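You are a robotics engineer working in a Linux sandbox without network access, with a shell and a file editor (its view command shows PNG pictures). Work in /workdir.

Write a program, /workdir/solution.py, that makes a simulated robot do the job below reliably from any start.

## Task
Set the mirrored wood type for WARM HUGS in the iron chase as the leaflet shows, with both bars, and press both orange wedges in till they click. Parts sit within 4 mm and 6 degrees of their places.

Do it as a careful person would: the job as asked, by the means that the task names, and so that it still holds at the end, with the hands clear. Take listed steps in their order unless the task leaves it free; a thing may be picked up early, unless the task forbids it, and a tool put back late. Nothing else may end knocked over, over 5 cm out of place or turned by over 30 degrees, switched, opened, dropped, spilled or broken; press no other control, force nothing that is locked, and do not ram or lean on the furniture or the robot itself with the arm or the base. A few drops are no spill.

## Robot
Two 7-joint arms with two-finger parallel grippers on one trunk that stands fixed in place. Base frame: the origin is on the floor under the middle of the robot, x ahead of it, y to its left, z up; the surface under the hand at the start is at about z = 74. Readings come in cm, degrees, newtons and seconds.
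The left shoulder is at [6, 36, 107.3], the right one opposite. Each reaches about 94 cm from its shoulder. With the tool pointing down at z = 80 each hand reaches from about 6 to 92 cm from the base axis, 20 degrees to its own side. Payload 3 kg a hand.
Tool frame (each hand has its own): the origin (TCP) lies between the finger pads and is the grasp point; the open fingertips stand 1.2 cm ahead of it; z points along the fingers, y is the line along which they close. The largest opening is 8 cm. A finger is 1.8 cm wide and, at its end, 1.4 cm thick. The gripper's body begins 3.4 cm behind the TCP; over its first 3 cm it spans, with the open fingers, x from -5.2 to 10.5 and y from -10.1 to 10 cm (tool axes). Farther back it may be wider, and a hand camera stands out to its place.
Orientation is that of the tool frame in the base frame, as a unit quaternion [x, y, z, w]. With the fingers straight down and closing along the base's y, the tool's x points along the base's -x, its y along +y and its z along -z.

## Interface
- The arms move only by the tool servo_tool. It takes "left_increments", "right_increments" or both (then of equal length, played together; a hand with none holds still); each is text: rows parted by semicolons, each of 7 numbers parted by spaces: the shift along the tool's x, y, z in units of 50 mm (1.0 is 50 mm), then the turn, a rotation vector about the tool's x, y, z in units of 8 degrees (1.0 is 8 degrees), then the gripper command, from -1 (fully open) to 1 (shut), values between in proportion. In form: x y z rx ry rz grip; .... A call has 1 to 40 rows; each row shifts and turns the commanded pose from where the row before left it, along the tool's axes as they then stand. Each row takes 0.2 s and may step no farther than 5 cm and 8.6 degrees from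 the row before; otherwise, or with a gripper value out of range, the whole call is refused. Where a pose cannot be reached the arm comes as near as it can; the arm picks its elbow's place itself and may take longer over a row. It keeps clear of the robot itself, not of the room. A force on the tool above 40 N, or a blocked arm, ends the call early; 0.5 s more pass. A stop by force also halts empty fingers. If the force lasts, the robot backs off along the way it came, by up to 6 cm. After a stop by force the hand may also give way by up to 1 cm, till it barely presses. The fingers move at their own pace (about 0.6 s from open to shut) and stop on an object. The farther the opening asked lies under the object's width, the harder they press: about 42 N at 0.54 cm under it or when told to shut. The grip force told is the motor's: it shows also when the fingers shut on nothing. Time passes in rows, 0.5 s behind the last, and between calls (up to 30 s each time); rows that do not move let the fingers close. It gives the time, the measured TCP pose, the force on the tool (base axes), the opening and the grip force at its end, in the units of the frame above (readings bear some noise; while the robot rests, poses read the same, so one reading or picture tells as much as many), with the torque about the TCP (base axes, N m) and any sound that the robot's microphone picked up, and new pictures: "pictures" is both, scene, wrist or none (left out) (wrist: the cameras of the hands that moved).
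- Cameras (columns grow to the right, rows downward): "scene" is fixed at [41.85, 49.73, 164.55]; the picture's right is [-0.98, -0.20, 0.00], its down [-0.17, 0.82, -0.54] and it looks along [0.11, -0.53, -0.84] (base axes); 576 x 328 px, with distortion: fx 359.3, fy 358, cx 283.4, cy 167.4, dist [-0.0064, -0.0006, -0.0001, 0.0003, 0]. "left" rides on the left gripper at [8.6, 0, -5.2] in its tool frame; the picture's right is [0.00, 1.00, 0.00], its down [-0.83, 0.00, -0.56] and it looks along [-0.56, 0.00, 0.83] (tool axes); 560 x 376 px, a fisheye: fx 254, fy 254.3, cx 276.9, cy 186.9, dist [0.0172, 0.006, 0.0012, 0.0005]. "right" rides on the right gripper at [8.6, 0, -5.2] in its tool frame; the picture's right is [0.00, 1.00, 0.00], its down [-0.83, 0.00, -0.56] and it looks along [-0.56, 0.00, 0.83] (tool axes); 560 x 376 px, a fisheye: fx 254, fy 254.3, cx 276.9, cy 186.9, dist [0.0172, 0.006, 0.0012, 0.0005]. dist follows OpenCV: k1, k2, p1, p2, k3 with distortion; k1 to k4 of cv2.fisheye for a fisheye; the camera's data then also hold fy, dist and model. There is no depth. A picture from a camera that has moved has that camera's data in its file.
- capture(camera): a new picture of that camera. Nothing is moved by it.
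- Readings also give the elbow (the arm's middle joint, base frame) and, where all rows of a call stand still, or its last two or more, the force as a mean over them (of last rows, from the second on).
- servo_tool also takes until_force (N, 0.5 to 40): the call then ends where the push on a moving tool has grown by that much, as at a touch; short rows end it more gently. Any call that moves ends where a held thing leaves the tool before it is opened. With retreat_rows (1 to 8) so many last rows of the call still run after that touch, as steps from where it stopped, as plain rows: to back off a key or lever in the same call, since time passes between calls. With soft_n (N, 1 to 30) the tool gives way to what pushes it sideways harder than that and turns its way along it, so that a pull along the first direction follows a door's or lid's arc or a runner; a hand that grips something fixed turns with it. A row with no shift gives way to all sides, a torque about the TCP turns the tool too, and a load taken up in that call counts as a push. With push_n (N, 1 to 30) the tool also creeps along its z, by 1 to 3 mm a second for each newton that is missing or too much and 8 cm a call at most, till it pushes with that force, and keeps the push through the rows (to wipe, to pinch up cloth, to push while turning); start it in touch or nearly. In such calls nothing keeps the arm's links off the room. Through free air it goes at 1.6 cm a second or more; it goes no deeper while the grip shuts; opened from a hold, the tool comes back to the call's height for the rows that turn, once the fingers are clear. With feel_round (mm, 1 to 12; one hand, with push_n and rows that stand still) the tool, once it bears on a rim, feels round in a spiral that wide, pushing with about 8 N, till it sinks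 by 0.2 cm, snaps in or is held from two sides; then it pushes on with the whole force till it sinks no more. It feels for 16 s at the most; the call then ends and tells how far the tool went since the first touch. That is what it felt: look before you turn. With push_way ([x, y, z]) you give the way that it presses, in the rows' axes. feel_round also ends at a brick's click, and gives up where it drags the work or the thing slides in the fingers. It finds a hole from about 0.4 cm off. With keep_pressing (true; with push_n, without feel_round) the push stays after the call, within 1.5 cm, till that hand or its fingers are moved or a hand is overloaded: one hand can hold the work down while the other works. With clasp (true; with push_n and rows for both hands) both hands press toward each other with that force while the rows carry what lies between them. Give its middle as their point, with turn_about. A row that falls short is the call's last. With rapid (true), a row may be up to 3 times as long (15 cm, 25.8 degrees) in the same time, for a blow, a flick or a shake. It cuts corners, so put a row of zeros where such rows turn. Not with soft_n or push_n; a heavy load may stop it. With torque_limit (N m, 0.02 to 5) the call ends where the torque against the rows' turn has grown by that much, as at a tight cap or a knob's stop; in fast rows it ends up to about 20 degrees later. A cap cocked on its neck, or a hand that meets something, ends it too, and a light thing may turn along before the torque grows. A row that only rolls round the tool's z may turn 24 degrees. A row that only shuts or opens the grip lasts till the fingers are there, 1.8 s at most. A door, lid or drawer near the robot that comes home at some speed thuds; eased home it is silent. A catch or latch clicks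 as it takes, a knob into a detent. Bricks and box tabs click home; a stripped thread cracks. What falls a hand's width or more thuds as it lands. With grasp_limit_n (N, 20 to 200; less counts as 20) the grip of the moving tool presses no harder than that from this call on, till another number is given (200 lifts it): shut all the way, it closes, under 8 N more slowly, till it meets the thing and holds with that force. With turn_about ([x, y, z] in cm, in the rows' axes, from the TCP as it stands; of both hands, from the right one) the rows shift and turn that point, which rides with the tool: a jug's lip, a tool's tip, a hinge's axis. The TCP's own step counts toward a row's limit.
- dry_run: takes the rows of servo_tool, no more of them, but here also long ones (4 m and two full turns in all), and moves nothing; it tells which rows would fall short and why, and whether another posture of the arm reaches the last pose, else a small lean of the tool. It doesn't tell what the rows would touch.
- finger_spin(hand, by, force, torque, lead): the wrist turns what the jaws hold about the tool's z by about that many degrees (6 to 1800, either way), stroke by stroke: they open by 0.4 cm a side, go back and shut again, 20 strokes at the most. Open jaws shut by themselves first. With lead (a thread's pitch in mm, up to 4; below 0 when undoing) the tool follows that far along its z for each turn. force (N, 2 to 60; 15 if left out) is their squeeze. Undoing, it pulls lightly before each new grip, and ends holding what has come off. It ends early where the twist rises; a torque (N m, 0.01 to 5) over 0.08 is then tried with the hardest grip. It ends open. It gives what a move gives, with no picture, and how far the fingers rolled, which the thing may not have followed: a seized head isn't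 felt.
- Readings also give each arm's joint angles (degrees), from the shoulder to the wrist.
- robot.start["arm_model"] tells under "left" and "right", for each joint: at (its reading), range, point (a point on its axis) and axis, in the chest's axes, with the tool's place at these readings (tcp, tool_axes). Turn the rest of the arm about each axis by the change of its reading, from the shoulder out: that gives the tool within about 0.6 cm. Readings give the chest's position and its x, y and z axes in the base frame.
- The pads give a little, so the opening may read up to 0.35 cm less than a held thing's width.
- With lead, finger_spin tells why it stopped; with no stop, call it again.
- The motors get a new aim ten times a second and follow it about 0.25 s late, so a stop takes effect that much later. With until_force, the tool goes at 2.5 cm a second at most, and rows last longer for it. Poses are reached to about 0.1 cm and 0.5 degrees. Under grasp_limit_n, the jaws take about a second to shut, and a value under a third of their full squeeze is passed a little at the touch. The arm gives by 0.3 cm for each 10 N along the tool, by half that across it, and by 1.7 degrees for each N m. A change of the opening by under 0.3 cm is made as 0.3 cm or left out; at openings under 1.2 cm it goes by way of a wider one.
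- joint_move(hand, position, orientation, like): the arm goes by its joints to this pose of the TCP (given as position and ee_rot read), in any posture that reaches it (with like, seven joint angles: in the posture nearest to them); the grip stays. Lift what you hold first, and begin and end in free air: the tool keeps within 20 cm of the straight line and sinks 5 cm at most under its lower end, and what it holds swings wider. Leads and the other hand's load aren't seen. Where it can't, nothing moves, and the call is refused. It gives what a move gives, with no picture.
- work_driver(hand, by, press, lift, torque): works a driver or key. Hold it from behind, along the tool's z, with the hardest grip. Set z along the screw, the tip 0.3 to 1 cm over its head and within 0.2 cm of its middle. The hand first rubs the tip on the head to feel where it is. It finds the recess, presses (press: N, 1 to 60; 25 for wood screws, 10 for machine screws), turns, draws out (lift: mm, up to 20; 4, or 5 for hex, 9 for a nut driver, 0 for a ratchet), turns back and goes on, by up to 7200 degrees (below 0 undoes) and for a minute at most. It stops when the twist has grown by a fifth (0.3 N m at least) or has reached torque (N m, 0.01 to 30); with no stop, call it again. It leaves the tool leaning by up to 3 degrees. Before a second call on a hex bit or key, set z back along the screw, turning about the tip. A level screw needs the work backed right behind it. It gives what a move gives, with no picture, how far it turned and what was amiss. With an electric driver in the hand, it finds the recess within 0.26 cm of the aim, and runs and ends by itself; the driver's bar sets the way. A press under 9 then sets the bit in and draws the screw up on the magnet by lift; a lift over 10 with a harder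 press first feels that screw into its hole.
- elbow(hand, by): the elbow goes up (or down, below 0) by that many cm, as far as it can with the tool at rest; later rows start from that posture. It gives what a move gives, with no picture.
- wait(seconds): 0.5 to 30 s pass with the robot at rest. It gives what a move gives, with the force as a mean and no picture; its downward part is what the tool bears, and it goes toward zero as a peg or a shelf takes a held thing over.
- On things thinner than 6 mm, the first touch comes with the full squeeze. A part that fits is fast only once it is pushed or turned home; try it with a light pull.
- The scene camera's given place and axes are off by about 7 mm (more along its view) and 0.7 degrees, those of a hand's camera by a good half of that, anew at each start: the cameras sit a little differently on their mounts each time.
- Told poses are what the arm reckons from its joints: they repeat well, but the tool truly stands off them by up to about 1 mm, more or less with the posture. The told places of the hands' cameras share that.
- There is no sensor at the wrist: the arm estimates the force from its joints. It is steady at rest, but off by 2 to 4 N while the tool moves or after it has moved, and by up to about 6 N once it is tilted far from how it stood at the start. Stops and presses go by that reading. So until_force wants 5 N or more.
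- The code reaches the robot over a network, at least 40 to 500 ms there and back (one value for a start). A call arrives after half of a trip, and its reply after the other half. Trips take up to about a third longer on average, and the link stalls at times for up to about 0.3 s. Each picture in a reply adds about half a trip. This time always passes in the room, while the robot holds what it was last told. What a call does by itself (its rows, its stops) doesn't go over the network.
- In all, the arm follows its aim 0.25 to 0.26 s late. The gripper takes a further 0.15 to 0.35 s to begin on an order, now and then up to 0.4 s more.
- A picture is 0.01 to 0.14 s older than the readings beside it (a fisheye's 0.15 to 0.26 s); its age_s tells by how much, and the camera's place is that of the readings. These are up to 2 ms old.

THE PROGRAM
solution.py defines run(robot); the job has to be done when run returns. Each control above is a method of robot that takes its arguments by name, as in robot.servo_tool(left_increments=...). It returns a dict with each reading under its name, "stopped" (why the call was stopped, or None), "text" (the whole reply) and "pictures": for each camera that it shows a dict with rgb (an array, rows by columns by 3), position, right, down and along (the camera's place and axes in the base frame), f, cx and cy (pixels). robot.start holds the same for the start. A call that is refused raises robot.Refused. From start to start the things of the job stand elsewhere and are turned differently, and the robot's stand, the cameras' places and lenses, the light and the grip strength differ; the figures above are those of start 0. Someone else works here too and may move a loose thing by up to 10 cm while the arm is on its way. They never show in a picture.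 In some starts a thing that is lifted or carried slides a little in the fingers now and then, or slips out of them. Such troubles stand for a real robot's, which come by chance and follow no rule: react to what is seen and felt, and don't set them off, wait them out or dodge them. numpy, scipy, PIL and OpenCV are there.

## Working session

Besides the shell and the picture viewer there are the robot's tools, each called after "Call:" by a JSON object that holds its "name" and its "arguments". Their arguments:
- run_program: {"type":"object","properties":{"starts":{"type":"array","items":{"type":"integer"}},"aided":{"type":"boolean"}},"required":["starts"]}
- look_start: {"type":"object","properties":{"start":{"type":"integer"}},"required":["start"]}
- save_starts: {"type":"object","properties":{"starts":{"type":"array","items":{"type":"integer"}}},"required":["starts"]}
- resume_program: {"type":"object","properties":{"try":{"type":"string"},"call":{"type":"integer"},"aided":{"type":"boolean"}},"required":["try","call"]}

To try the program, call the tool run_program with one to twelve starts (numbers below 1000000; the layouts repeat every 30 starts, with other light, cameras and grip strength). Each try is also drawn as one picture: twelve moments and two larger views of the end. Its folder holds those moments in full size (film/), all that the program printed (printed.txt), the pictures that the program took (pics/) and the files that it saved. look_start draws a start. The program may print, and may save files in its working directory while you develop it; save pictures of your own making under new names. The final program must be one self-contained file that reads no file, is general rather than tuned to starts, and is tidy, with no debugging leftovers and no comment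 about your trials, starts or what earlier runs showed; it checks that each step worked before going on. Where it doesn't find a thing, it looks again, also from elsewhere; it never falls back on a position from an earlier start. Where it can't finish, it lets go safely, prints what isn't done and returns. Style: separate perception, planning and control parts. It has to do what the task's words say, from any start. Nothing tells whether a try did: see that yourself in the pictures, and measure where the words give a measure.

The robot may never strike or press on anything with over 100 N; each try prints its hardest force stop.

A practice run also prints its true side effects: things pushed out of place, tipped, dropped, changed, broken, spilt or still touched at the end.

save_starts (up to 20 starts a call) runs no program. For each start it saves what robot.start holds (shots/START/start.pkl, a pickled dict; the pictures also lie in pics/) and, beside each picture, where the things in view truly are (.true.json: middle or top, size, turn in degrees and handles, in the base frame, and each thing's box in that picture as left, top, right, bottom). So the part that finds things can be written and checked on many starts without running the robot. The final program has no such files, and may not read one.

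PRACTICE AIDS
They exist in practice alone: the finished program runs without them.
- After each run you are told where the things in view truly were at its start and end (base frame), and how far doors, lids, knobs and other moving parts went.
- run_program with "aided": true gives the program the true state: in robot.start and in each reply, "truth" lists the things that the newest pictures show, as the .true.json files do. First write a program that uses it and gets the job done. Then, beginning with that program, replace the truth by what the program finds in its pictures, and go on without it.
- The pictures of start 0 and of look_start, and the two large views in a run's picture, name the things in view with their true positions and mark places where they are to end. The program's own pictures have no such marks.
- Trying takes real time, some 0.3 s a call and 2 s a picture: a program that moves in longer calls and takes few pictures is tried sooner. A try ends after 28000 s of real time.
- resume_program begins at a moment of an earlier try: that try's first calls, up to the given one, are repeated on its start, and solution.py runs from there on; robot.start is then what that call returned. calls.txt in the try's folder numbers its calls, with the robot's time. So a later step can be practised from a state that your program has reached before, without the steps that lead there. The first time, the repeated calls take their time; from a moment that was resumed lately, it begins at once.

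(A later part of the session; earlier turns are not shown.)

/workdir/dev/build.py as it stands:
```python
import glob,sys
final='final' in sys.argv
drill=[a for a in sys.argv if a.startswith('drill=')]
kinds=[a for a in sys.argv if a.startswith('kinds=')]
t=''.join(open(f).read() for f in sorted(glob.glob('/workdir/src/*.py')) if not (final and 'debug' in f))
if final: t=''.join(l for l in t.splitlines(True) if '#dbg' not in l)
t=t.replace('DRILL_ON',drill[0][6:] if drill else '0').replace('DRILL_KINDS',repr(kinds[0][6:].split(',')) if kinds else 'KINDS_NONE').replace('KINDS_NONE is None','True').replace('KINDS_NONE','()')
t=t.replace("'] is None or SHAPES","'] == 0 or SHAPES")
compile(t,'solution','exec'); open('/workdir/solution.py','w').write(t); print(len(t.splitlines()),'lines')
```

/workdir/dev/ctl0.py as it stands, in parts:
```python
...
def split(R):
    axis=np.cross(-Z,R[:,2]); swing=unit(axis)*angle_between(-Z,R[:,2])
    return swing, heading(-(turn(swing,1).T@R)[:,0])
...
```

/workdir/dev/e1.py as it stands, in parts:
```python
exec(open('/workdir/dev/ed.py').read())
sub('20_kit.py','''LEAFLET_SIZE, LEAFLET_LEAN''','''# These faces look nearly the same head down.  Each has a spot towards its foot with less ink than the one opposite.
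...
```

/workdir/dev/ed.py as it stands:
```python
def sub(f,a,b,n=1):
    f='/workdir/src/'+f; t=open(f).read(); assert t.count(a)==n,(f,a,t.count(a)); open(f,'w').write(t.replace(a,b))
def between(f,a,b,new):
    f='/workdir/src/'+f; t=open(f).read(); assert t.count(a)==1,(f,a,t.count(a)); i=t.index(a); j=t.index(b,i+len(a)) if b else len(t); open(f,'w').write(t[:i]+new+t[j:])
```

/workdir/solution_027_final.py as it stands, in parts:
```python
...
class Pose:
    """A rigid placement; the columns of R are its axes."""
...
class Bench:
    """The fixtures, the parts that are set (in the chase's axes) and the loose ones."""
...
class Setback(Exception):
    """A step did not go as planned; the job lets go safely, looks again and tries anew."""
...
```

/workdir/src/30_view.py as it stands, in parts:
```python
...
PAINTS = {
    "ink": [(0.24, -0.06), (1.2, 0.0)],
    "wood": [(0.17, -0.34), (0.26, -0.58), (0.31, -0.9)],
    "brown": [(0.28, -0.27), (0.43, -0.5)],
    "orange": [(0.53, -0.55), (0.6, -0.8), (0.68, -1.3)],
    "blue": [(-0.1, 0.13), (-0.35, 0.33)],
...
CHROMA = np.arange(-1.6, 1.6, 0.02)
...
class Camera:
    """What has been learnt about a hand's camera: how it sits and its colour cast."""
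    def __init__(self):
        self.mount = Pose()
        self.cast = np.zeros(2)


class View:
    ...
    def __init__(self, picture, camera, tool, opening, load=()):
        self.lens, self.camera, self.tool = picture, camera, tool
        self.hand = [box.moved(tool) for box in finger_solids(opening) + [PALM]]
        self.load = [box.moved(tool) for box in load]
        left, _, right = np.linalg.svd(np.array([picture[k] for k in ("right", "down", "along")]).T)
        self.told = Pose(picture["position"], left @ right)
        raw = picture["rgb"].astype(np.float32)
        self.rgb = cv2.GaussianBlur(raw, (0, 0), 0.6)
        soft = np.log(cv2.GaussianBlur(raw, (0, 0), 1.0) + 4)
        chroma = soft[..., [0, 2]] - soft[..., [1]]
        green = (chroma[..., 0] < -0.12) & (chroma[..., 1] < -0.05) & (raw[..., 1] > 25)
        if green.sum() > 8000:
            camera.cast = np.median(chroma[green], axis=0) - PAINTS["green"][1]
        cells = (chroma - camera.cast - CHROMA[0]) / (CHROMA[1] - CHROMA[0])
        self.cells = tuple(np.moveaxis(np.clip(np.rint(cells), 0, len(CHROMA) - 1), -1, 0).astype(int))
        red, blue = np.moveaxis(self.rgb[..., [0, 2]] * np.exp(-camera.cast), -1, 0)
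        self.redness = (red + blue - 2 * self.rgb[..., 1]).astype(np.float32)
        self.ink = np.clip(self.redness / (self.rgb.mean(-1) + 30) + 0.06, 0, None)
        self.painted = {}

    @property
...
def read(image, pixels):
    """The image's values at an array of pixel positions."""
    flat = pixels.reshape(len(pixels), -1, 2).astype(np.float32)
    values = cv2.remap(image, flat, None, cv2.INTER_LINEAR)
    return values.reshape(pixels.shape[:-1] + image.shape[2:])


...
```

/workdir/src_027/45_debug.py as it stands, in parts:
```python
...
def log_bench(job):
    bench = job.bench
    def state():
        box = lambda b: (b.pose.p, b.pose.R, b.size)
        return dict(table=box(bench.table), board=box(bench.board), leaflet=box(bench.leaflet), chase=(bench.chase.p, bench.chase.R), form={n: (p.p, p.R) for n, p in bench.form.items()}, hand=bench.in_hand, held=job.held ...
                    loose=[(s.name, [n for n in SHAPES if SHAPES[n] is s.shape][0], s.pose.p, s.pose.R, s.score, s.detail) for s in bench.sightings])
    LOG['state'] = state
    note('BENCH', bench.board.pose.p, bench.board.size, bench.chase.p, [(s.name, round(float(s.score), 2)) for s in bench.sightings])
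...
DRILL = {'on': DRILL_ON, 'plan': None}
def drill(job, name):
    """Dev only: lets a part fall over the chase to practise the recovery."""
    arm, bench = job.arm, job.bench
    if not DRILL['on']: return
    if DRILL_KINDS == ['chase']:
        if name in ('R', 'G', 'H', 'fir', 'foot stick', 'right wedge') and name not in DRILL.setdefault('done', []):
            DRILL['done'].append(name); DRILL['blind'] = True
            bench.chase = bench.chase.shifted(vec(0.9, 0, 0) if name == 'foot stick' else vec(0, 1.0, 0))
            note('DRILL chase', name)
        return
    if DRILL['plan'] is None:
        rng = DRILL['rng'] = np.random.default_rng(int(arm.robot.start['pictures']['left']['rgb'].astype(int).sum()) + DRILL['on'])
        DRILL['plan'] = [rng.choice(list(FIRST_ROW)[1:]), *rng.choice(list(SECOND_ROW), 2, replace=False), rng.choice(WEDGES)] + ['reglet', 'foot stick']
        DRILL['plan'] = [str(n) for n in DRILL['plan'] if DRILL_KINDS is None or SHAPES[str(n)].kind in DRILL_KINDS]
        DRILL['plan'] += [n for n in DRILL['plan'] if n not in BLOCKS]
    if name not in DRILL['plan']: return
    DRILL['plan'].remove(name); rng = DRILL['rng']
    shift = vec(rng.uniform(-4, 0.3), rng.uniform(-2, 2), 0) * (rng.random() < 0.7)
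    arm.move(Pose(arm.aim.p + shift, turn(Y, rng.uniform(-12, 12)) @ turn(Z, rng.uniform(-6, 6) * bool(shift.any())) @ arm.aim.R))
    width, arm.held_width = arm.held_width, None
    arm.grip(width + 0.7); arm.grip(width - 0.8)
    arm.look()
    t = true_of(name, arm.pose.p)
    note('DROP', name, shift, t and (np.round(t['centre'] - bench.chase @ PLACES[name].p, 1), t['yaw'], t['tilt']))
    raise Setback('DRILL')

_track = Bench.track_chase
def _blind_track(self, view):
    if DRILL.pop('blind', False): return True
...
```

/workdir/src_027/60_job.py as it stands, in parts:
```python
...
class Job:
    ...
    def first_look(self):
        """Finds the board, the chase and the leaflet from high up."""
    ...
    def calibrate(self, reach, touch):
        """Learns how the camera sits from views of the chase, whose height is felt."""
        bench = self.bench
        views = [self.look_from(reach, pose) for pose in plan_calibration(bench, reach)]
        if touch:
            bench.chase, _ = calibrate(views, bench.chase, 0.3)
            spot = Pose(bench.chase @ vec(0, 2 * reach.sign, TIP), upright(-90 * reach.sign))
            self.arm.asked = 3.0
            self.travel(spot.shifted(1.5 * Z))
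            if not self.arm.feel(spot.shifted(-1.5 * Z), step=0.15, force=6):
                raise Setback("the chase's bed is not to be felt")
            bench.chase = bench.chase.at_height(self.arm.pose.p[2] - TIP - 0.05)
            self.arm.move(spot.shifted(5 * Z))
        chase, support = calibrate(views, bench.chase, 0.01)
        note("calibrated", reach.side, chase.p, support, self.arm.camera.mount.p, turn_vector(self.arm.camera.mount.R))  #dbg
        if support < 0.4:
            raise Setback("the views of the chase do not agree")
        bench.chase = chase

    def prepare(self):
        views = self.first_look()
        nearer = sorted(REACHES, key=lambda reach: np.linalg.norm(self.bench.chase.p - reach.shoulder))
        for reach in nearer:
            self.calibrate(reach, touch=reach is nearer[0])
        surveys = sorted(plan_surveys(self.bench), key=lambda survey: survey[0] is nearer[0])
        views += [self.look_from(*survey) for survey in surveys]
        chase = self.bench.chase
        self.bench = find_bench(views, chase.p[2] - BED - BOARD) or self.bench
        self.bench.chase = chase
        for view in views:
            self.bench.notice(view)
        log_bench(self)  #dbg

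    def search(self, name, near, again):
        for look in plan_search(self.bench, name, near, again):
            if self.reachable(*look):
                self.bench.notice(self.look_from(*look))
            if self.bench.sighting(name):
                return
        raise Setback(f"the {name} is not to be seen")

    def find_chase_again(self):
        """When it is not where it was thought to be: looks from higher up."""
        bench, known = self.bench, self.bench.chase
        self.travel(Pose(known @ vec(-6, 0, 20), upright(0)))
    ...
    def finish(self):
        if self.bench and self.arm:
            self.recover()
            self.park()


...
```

```bash
cd /workdir && cat > tmp/e.py <<'EOF'
exec(open('dev/ed.py').read())
sub('30_view.py','''        self.mount = Pose()
        self.cast = np.zeros(2)
''','''        self.mount, self.green, self.cast = Pose(), None, None

    def balance(self, chroma):
        """Reads the cast off the board, which is the least red of the large things in the first picture."""
        if self.green is None:
            self.green = np.median(chroma[chroma[:, 0] < np.percentile(chroma[:, 0], 6) + 0.13], axis=0)
            self.cast = self.green - PAINTS["green"][1]
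        board = chroma[(chroma < self.green + (0.1, 0.17)).all(-1)]
        if len(board) > 8000:
            self.cast = np.median(board, axis=0) - PAINTS["green"][1]
        return self.cast
''')
between('30_view.py','''        self.rgb = cv2.GaussianBlur(raw, (0, 0), 0.6)
''','''        self.painted = {}
''','''        soft = np.log(cv2.GaussianBlur(raw, (0, 0), 1.0) + 4)
        chroma = soft[..., [0, 2]] - soft[..., [1]]
        cast = camera.balance(chroma[raw[..., 1] > 25])
        cells = (chroma - cast - CHROMA[0]) / (CHROMA[1] - CHROMA[0])
        self.cells = tuple(np.moveaxis(np.clip(np.rint(cells), 0, len(CHROMA) - 1), -1, 0).astype(int))
        self.rgb = cv2.GaussianBlur(raw, (0, 0), 0.6) * np.exp(-np.insert(cast, 1, 0)).astype(np.float32)
        self.redness = self.rgb @ np.float32([1, -2, 1])
        self.ink = np.clip(self.redness / (self.rgb.mean(-1) + 30) + 0.06, 0, None)
''')
EOF
python tmp/e.py; sed -n 36,72p src/30_view.py; cat > tmp/t.py <<'EOF'
exec(open('/workdir/dev/lib.py').read())
np.set_printoptions(precision=3)
rng=np.random.default_rng(0); out=[]; names=[]
def ch(f):
    raw=np.array(Image.open(f).convert('RGB')).astype(np.float32)
    soft=np.log(cv2.GaussianBlur(raw,(0,0),1.0)+4); c=soft[...,[0,2]]-soft[...,[1]]; return c[raw[...,1]>25]
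for run in sorted(glob.glob('runs/01[89]*')+glob.glob('runs/02*')):
    for side in ('left','right'):
        F=sorted(glob.glob(f'{run}/pics/*_{side}.png'),key=lambda f:int(f.split('/')[-1].split('_')[0]))[1:]
        if len(F)<3: continue
        cam=Camera()
        for f in [F[0]]+list(rng.choice(F[1:],min(8,len(F)-1),replace=False)):
            c=ch(f); g=(c[:,0]<-0.12)&(c[:,1]<-0.05)
            old=np.median(c[g],0)+0.22 if g.sum()>8000 else np.full(2,np.nan)
            new=cam.balance(c); out.append((*old,*new,*(cam.green+0.22))); names.append(f)
A=np.array(out); ok=~np.isnan(A[:,0]); q=[0,0.5,5,50,95,99.5,100]
print(len(A),'new-old\n',np.percentile(A[ok,2:4]-A[ok,:2],q,axis=0).T,'\nnew-first\n',np.percentile(A[:,2:4]-A[:,4:],q,axis=0).T)
for f,a in list(zip(names,A)):
    if np.isnan(a[0]) or np.abs(a[2:4]-a[:2]).max()>0.025: print(f[-36:],a)
EOF
python tmp/t.py | head -40
```

```text
PAINT_TABLES = paint_tables()


class Camera:
    """What has been learnt about a hand's camera: how it sits and its colour cast."""

    def __init__(self):
        self.mount, self.green, self.cast = Pose(), None, None

    def balance(self, chroma):
        """Reads the cast off the board, which is the least red of the large things in the first picture."""
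        if self.green is None:
            self.green = np.median(chroma[chroma[:, 0] < np.percentile(chroma[:, 0], 6) + 0.13], axis=0)
            self.cast = self.green - PAINTS["green"][1]
        board = chroma[(chroma < self.green + (0.1, 0.17)).all(-1)]
        if len(board) > 8000:
            self.cast = np.median(board, axis=0) - PAINTS["green"][1]
        return self.cast


class View:
    """One picture of a hand's fisheye camera, with the hand and its load as they stood."""

    def __init__(self, picture, camera, tool, opening, load=()):
        self.lens, self.camera, self.tool = picture, camera, tool
        self.hand = [box.moved(tool) for box in finger_solids(opening) + [PALM]]
        self.load = [box.moved(tool) for box in load]
        left, _, right = np.linalg.svd(np.array([picture[k] for k in ("right", "down", "along")]).T)
        self.told = Pose(picture["position"], left @ right)
        raw = picture["rgb"].astype(np.float32)
        soft = np.log(cv2.GaussianBlur(raw, (0, 0), 1.0) + 4)
        chroma = soft[..., [0, 2]] - soft[..., [1]]
        cast = camera.balance(chroma[raw[..., 1] > 25])
        cells = (chroma - cast - CHROMA[0]) / (CHROMA[1] - CHROMA[0])
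        self.cells = tuple(np.moveaxis(np.clip(np.rint(cells), 0, len(CHROMA) - 1), -1, 0).astype(int))
        self.rgb = cv2.GaussianBlur(raw, (0, 0), 0.6) * np.exp(-np.insert(cast, 1, 0)).astype(np.float32)
        self.redness = self.rgb @ np.float32([1, -2, 1])
756 new-old
 [[-0.001 -0.001 -0.     0.     0.001  0.002  0.003]
 [-0.002 -0.001 -0.     0.     0.     0.001  0.003]] 
new-first
 [[-0.039 -0.022 -0.012 -0.001  0.006  0.015  0.035]
 [-0.044 -0.034 -0.018 -0.001  0.007  0.02   0.033]]
runs/027_start110/pics/011_right.png [   nan    nan  0.499 -0.212  0.5   -0.211]
runs/027_start110/pics/014_right.png [   nan    nan  0.497 -0.211  0.5   -0.211]
runs/027_start110/pics/050_right.png [   nan    nan  0.508 -0.218  0.5   -0.211]
runs/027_start110/pics/055_right.png [   nan    nan  0.524 -0.245  0.5   -0.211]
runs/027_start110/pics/058_right.png [   nan    nan  0.514 -0.226  0.5   -0.211]
runs/027_start110/pics/053_right.png [   nan    nan  0.513 -0.225  0.5   -0.211]
runs/027_start110/pics/042_right.png [   nan    nan  0.507 -0.219  0.5   -0.211]
runs/027_start110/pics/047_right.png [   nan    nan  0.509 -0.221  0.5   -0.211]
runs/027_start110/pics/045_right.png [   nan    nan  0.513 -0.222  0.5   -0.211]
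```

```bash
cd /workdir && cat > tmp/e.py <<'EOF'
exec(open('dev/ed.py').read())
sub('60_job.py','''        if support < 0.4:
            raise Setback("the views of the chase do not agree")
''','''        if support < 0.4:
            self.arm.camera.mount = Pose()
            raise Setback("the views of the chase do not agree")
''')
sub('60_job.py','''    def prepare(self):
        views = self.first_look()
''','''    def learn_bench(self):
        views = self.first_look()
''')
sub('60_job.py','''        log_bench(self)  #dbg

''','''        log_bench(self)  #dbg

    def prepare(self):
        """Starts over if the views do not fit together, as when the chase is moved between them."""
        for _ in range(2):
            try:
                return self.learn_bench()
            except Setback as setback:
                print(f"bench: {setback}")
                self.finish()
        self.learn_bench()

''')
sub('45_debug.py','''_track = Bench.track_chase
''','''_calibrate = calibrate
def calibrate(views, chase, doubt):
    chase, support = _calibrate(views, chase, doubt)
    DRILL['cal'] = DRILL.get('cal', 0) + 1
    return chase, (0 if DRILL['on'] and DRILL_KINDS == ['cal'] and DRILL['cal'] == 3 else support)
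_track = Bench.track_chase
''')
sub('45_debug.py','''    if not DRILL['on']: return
''','''    if not DRILL['on'] or DRILL_KINDS == ['cal']: return
''')
EOF
python tmp/e.py; python dev/build.py drill=1 kinds=cal
```

```text
2373 lines
```

Call:
{"name": "run_program", "arguments": {"starts": [110,1103], "aided": true}}

```text
start 110: the program ran to its end; ended at 1105 s after 639 calls; force stops 0; side effects: none; picture: runs/034_start110/film.png
truly, at the start (base frame, cm): letter w block middle [67.8, -22.1, 75.8], turned 49.0 degrees; letter a block middle [58.9, 37.6, 75.8], turned -17.0 degrees; letter r block middle [52.1, 24.7, 75.8], turned 129.0 degrees; letter m block middle [46.8, 34.9, 75.8], turned 85.0 degrees; heart block middle [62.1, -4.6, 75.8], turned -41.0 degrees; brown reglet bar middle [34.8, 27.5, 75.4], turned 56.0 degrees; fir block middle [43.9, -22.1, 75.8], turned 101.0 degrees; letter h block middle [39.9, 39.5, 75.8], turned 165.0 degrees; letter u block middle [70.2, -16.4, 75.5], turned 71.0 degrees; letter g block middle [68.9, 33.1, 75.6], turned 3.0 degrees; letter s block middle [56.2, -16.0, 75.8], turned -13.0 degrees; snowflake block middle [46.1, 26.7, 75.8], turned -44.0 degrees; blue foot stick middle [39.3, -8.0, 75.4], turned -23.0 degrees; orange quoin wedge middle [44.5, 6.0, 75.3], turned -73.0 degrees; orange quoin wedge middle [34.9, 11.7, 75.3], turned -6.0 degrees; iron chase middle [55.3, 8.0, 75.4], turned -90.0 degrees
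truly, at the end (base frame, cm): letter w block middle [59.2, 2.4, 76.2], turned -90.0 degrees; letter a block middle [59.2, 5.9, 76.2], turned -90.0 degrees; letter r block middle [59.2, 8.7, 76.2], turned -90.0 degrees; letter m block middle [59.2, 11.8, 76.2], turned -90.0 degrees; heart block middle [59.2, 14.7, 76.2], turned -90.0 degrees; brown reglet bar middle [56.8, 8.0, 75.8], turned 90.0 degrees; fir block middle [54.4, 1.4, 76.2], turned -90.0 degrees; letter h block middle [54.4, 3.9, 76.2], turned -90.0 degrees; letter u block middle [54.4, 6.6, 76.2], turned -90.0 degrees; letter g block middle [54.4, 9.2, 76.2], turned -90.0 degrees; letter s block middle [54.4, 11.6, 76.2], turned -90.0 degrees; snowflake block middle [54.4, 14.2, 76.2], turned -90.0 degrees; blue foot stick middle [52.0, 8.1, 75.8], turned -90.0 degrees; orange quoin wedge middle [50.5, 3.8, 76.0], turned 90.0 degrees; orange quoin wedge middle [50.5, 12.2, 76.0], turned 90.0 degrees; green project board middle [50.8, 8.0, 74.3], turned -90.0 degrees
bench: the views of the chase do not agree
snowflake: the snowflake sits badly in the fingers
H: stopped in row 5 (left hand): the held thing left the tool; the commanded pose is now the measured one
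left wedge: stopped in row 4 (left hand): the held thing left the tool; the commanded pose is now the measured one
The form is set and locked.

start 1103: the program ran to its end; ended at 960 s after 591 calls; force stops 0; side effects: none; picture: runs/034_start1103/film.png
truly, at the start (base frame, cm): letter w block middle [71.7, -11.8, 75.8], turned 19.0 degrees; letter a block middle [69.4, 40.8, 75.8], turned 177.0 degrees; letter r block middle [53.0, -13.8, 75.8], turned -32.0 degrees; letter m block middle [51.7, 36.4, 75.8], turned -157.0 degrees; heart block middle [70.2, 27.4, 75.8], turned -34.0 degrees; brown reglet bar middle [41.5, 41.3, 75.4], turned 128.0 degrees; fir block middle [37.0, 8.7, 75.5], turned 132.0 degrees; letter h block middle [56.3, 48.8, 75.8], turned 61.0 degrees; letter u block middle [62.7, -11.7, 75.8], turned 120.0 degrees; letter g block middle [65.1, 33.4, 75.8], turned -158.0 degrees; letter s block middle [61.8, -20.5, 75.8], turned 24.0 degrees; snowflake block middle [60.2, -4.9, 75.8], turned -133.0 degrees; blue foot stick middle [46.1, -5.4, 75.4], turned -2.0 degrees; orange quoin wedge middle [41.4, 18.5, 75.3], turned -100.0 degrees; orange quoin wedge middle [40.6, -8.9, 75.3], turned -176.0 degrees; green project board middle [55.8, 13.0, 74.3], turned -90.0 degrees
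truly, at the end (base frame, cm): letter w block middle [64.2, 7.3, 76.2], turned -90.0 degrees; letter a block middle [64.2, 10.9, 76.2], turned -90.0 degrees; letter r block middle [64.2, 13.7, 76.2], turned -90.0 degrees; letter m block middle [64.2, 16.8, 76.2], turned -90.0 degrees; heart block middle [64.2, 19.7, 76.2], turned -90.0 degrees; brown reglet bar middle [61.8, 13.1, 75.8], turned 90.0 degrees; fir block middle [59.4, 6.3, 76.2], turned -90.0 degrees; letter h block middle [59.4, 8.9, 76.2], turned -90.0 degrees; letter u block middle [59.4, 11.6, 76.2], turned -90.0 degrees; letter g block middle [59.4, 14.2, 76.2], turned -90.0 degrees; letter s block middle [59.4, 16.6, 76.2], turned -90.0 degrees; snowflake block middle [59.4, 19.2, 76.2], turned -90.0 degrees; blue foot stick middle [57.0, 13.1, 75.8], turned -90.0 degrees; orange quoin wedge middle [55.5, 17.2, 76.0], turned 90.0 degrees; orange quoin wedge middle [55.5, 8.8, 76.0], turned 90.0 degrees; green project board middle [55.8, 13.0, 74.3], turned -90.0 degrees
bench: the views of the chase do not agree
A: stopped in row 13 (left hand): the held thing left the tool; the commanded pose is now the measured one
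snowflake: the snowflake is not at its place yet
The form is set and locked.
```

```bash
cd /workdir && grep -v "   \. \|dry" runs/034_start1103/log.txt | grep -B6 -A6 "SETBACK snowflake" | cut -c1-170; echo; grep -v "   \. \|dry" runs/034_start110/log.txt | grep -B6 -A3 "SETBACK snowflake" | cut -c1-170; echo; grep -h "SET snowflake" runs/02[0-6]*/log.txt runs/034*/log.txt | awk '{print $4}' | sort -n | tr '\n' ' '; grep "SIGHT\|SET " runs/034_start110/log.txt | cut -c1-110 | awk '{print $2,$3,$4}' | tr '\n' ';'
```

```text
 453.0 view 67 left
 453.0 HOLD snowflake 0.90 [-0.03 -0.05 -0.02] [-0.05 -0.03 -0.08] vs truth [-0.02 -0.15  0.04] yaw 0.3 tilt 0/0
 453.0 chase [ 0.02 -0.01  0.01] 0.14 0.88
 464.7 view 68 left
 464.7 chase [-0.01  0.    0.03] -0.04 0.90
 464.7 SET snowflake 0.32 [-0.01 -0.35 -0.  ] [ 0.   -0.11  1.84] vs truth [ 0.55 -0.09  0.02] yaw 0.8 tilt 0/0
 464.7 SETBACK snowflake the snowflake is not at its place yet
 469.4 view 69 left
 469.4 SIGHT snowflake 0.97 13.67 [58.82 18.83 76.12] -88.85 0.00 vs truth [ 0.02 -0.07  0.02] yaw 0.1 tilt 0/0 [0.97, 0.95, 0.87, 0.87, 0.87]
 488.8 view 70 left
 488.8 chase [ 0.01  0.01 -0.01] -0.05 0.85
 488.8 SET snowflake 0.94 [-0.18 -0.07 -0.01] [-0.   -0.12  0.37] vs truth [-0.01 -0.    0.  ] yaw 0.3 tilt 0/0
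 498.2 view 71 right

 482.8 SET reglet 0.78 [ 0.01 -0.02  0.01] [-0.04 -0.03  0.12] vs truth [0.01 0.05 0.03] yaw 0.1 tilt 0/0
 491.4 view 68 left
 491.4 SIGHT snowflake 0.99 16.40 [46.11 26.74 75.62] -44.21 0.00 vs truth [ 0.01  0.04 -0.08] yaw -0.2 tilt 0/0 [0.99, 0.98, 0.87, 0.87, 0.86]
 491.4 PICK snowflake left set [46.11 26.74 77.22] ([ 0.  0. -0.] -44.21) 0.09
 501.6 view 69 left
 501.6 HOLD snowflake 0.89 [-0.06  0.06  0.43] [-0.08  0.46  0.24] vs truth [ 0.03 -0.04 -0.08] yaw -0.3 tilt 1/0
 501.6 SETBACK snowflake the snowflake sits badly in the fingers
 502.8 view 70 left
 502.8 HOLD snowflake 0.89 [-0.02  0.    0.01] [-0.06 -0.03  0.04] vs truth [ 0.03 -0.06 -0.1 ] yaw -0.3 tilt 1/0
 515.9 view 71 left

0.32 0.88 0.88 0.88 0.88 0.88 0.89 0.89 0.89 0.89 0.89 0.89 0.89 0.89 0.89 0.89 0.89 0.89 0.89 0.89 0.89 0.89 0.90 0.90 0.90 0.90 0.90 0.90 0.90 0.90 0.90 0.90 0.90 0.90 0.90 0.90 0.90 0.90 0.90 0.90 0.90 0.90 0.90 0.90 0.90 0.90 0.90 0.90 0.90 0.90 0.90 0.90 0.90 0.90 0.90 0.90 0.90 0.90 0.90 0.90 0.90 0.90 0.90 0.90 0.90 0.90 0.91 0.91 0.91 0.91 0.91 0.91 0.91 0.91 0.91 0.91 0.91 0.91 0.91 0.91 0.91 0.91 0.91 0.91 0.91 0.91 0.91 0.91 0.91 0.91 0.91 0.91 0.91 0.91 0.91 0.91 0.91 0.91 0.91 0.91 0.91 0.91 0.91 0.91 0.91 0.92 0.92 0.92 0.92 0.92 0.92 0.92 0.92 0.92 0.92 0.92 0.92 0.92 0.92 0.92 0.92 0.92 0.93 0.93 0.93 0.93 0.93 0.93 0.93 0.93 0.94 0.94 0.94 0.94 0.94 0.94 0.94 0.94 0.94 0.94 0.94 0.95 0.95 0.95 0.95 0.95 0.95 0.95 0.95 0.96 SIGHT heart 1.03;SET heart 1.01;SIGHT M 1.00;SET M 0.90;SIGHT R 1.03;SIGHT R 1.01;SET R 0.91;SIGHT A 1.01;SET A 0.99;SIGHT W 1.00;SIGHT W 1.00;SET W 0.97;SIGHT reglet 0.84;SET reglet 0.78;SIGHT snowflake 0.99;SIGHT snowflake 0.97;SET snowflake 0.92;SIGHT S 1.03;SET S 0.99;SIGHT G 1.00;SIGHT G 1.00;SET G 0.92;SIGHT U 1.00;SIGHT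 U 1.01;SET U 0.91;SIGHT H 0.99;SIGHT H 1.01;SET H 0.83;SIGHT fir 1.00;SET fir 0.96;SIGHT foot stick;SET foot stick;SET heart 0.97;SET M 0.91;SET R 0.90;SET A 0.96;SET W 0.98;SET snowflake 0.90;SET S 0.94;SET G 0.91;SET U 0.91;SET H 0.92;SET fir 0.98;SIGHT left wedge;SIGHT left wedge;SIGHT left wedge;SIGHT left wedge;SET left wedge;SIGHT right wedge;SIGHT right wedge;SIGHT right wedge;SET right wedge;SET heart 0.99;SET M 0.93;SET R 0.91;SET A 0.94;SET W 0.98;SET snowflake 0.90;SET S 0.94;SET G 0.91;SET U 0.91;SET H 0.91;SET fir 0.98;SET heart 1.00;SET M 0.94;SET R 0.92;SET A 0.95;SET W 0.99;SET snowflake 0.90;SET S 0.93;SET G 0.91;SET U 0.90;SET H 0.93;SET fir 0.98;
```

```bash
cd /workdir && python dev/build.py final && python dev/lint.py; cp solution.py solution_035_final.py; rm -rf src_035; cp -r src src_035; grep -n "dbg\|DRILL\|note(\|log_\|truth\|open(" solution.py | head; head -16 solution.py
```

```text
2268 lines
unused def run
unused def __matmul__
unused def __call__
unused local moving_picks bench
longest 124 0
"""Sets the wood type for WARM HUGS in the iron chase and locks it with the two wedges.

Lengths are in cm and angles in degrees.  The file has five parts: the geometry of
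the kit, perception, planning, control, and the job that ties them together.
"""
import itertools

import cv2
import numpy as np
from numpy.lib.stride_tricks import sliding_window_view
from scipy.optimize import linear_sum_assignment
from scipy.spatial import ConvexHull
from scipy.spatial.transform import Rotation


# =============================================================================
```

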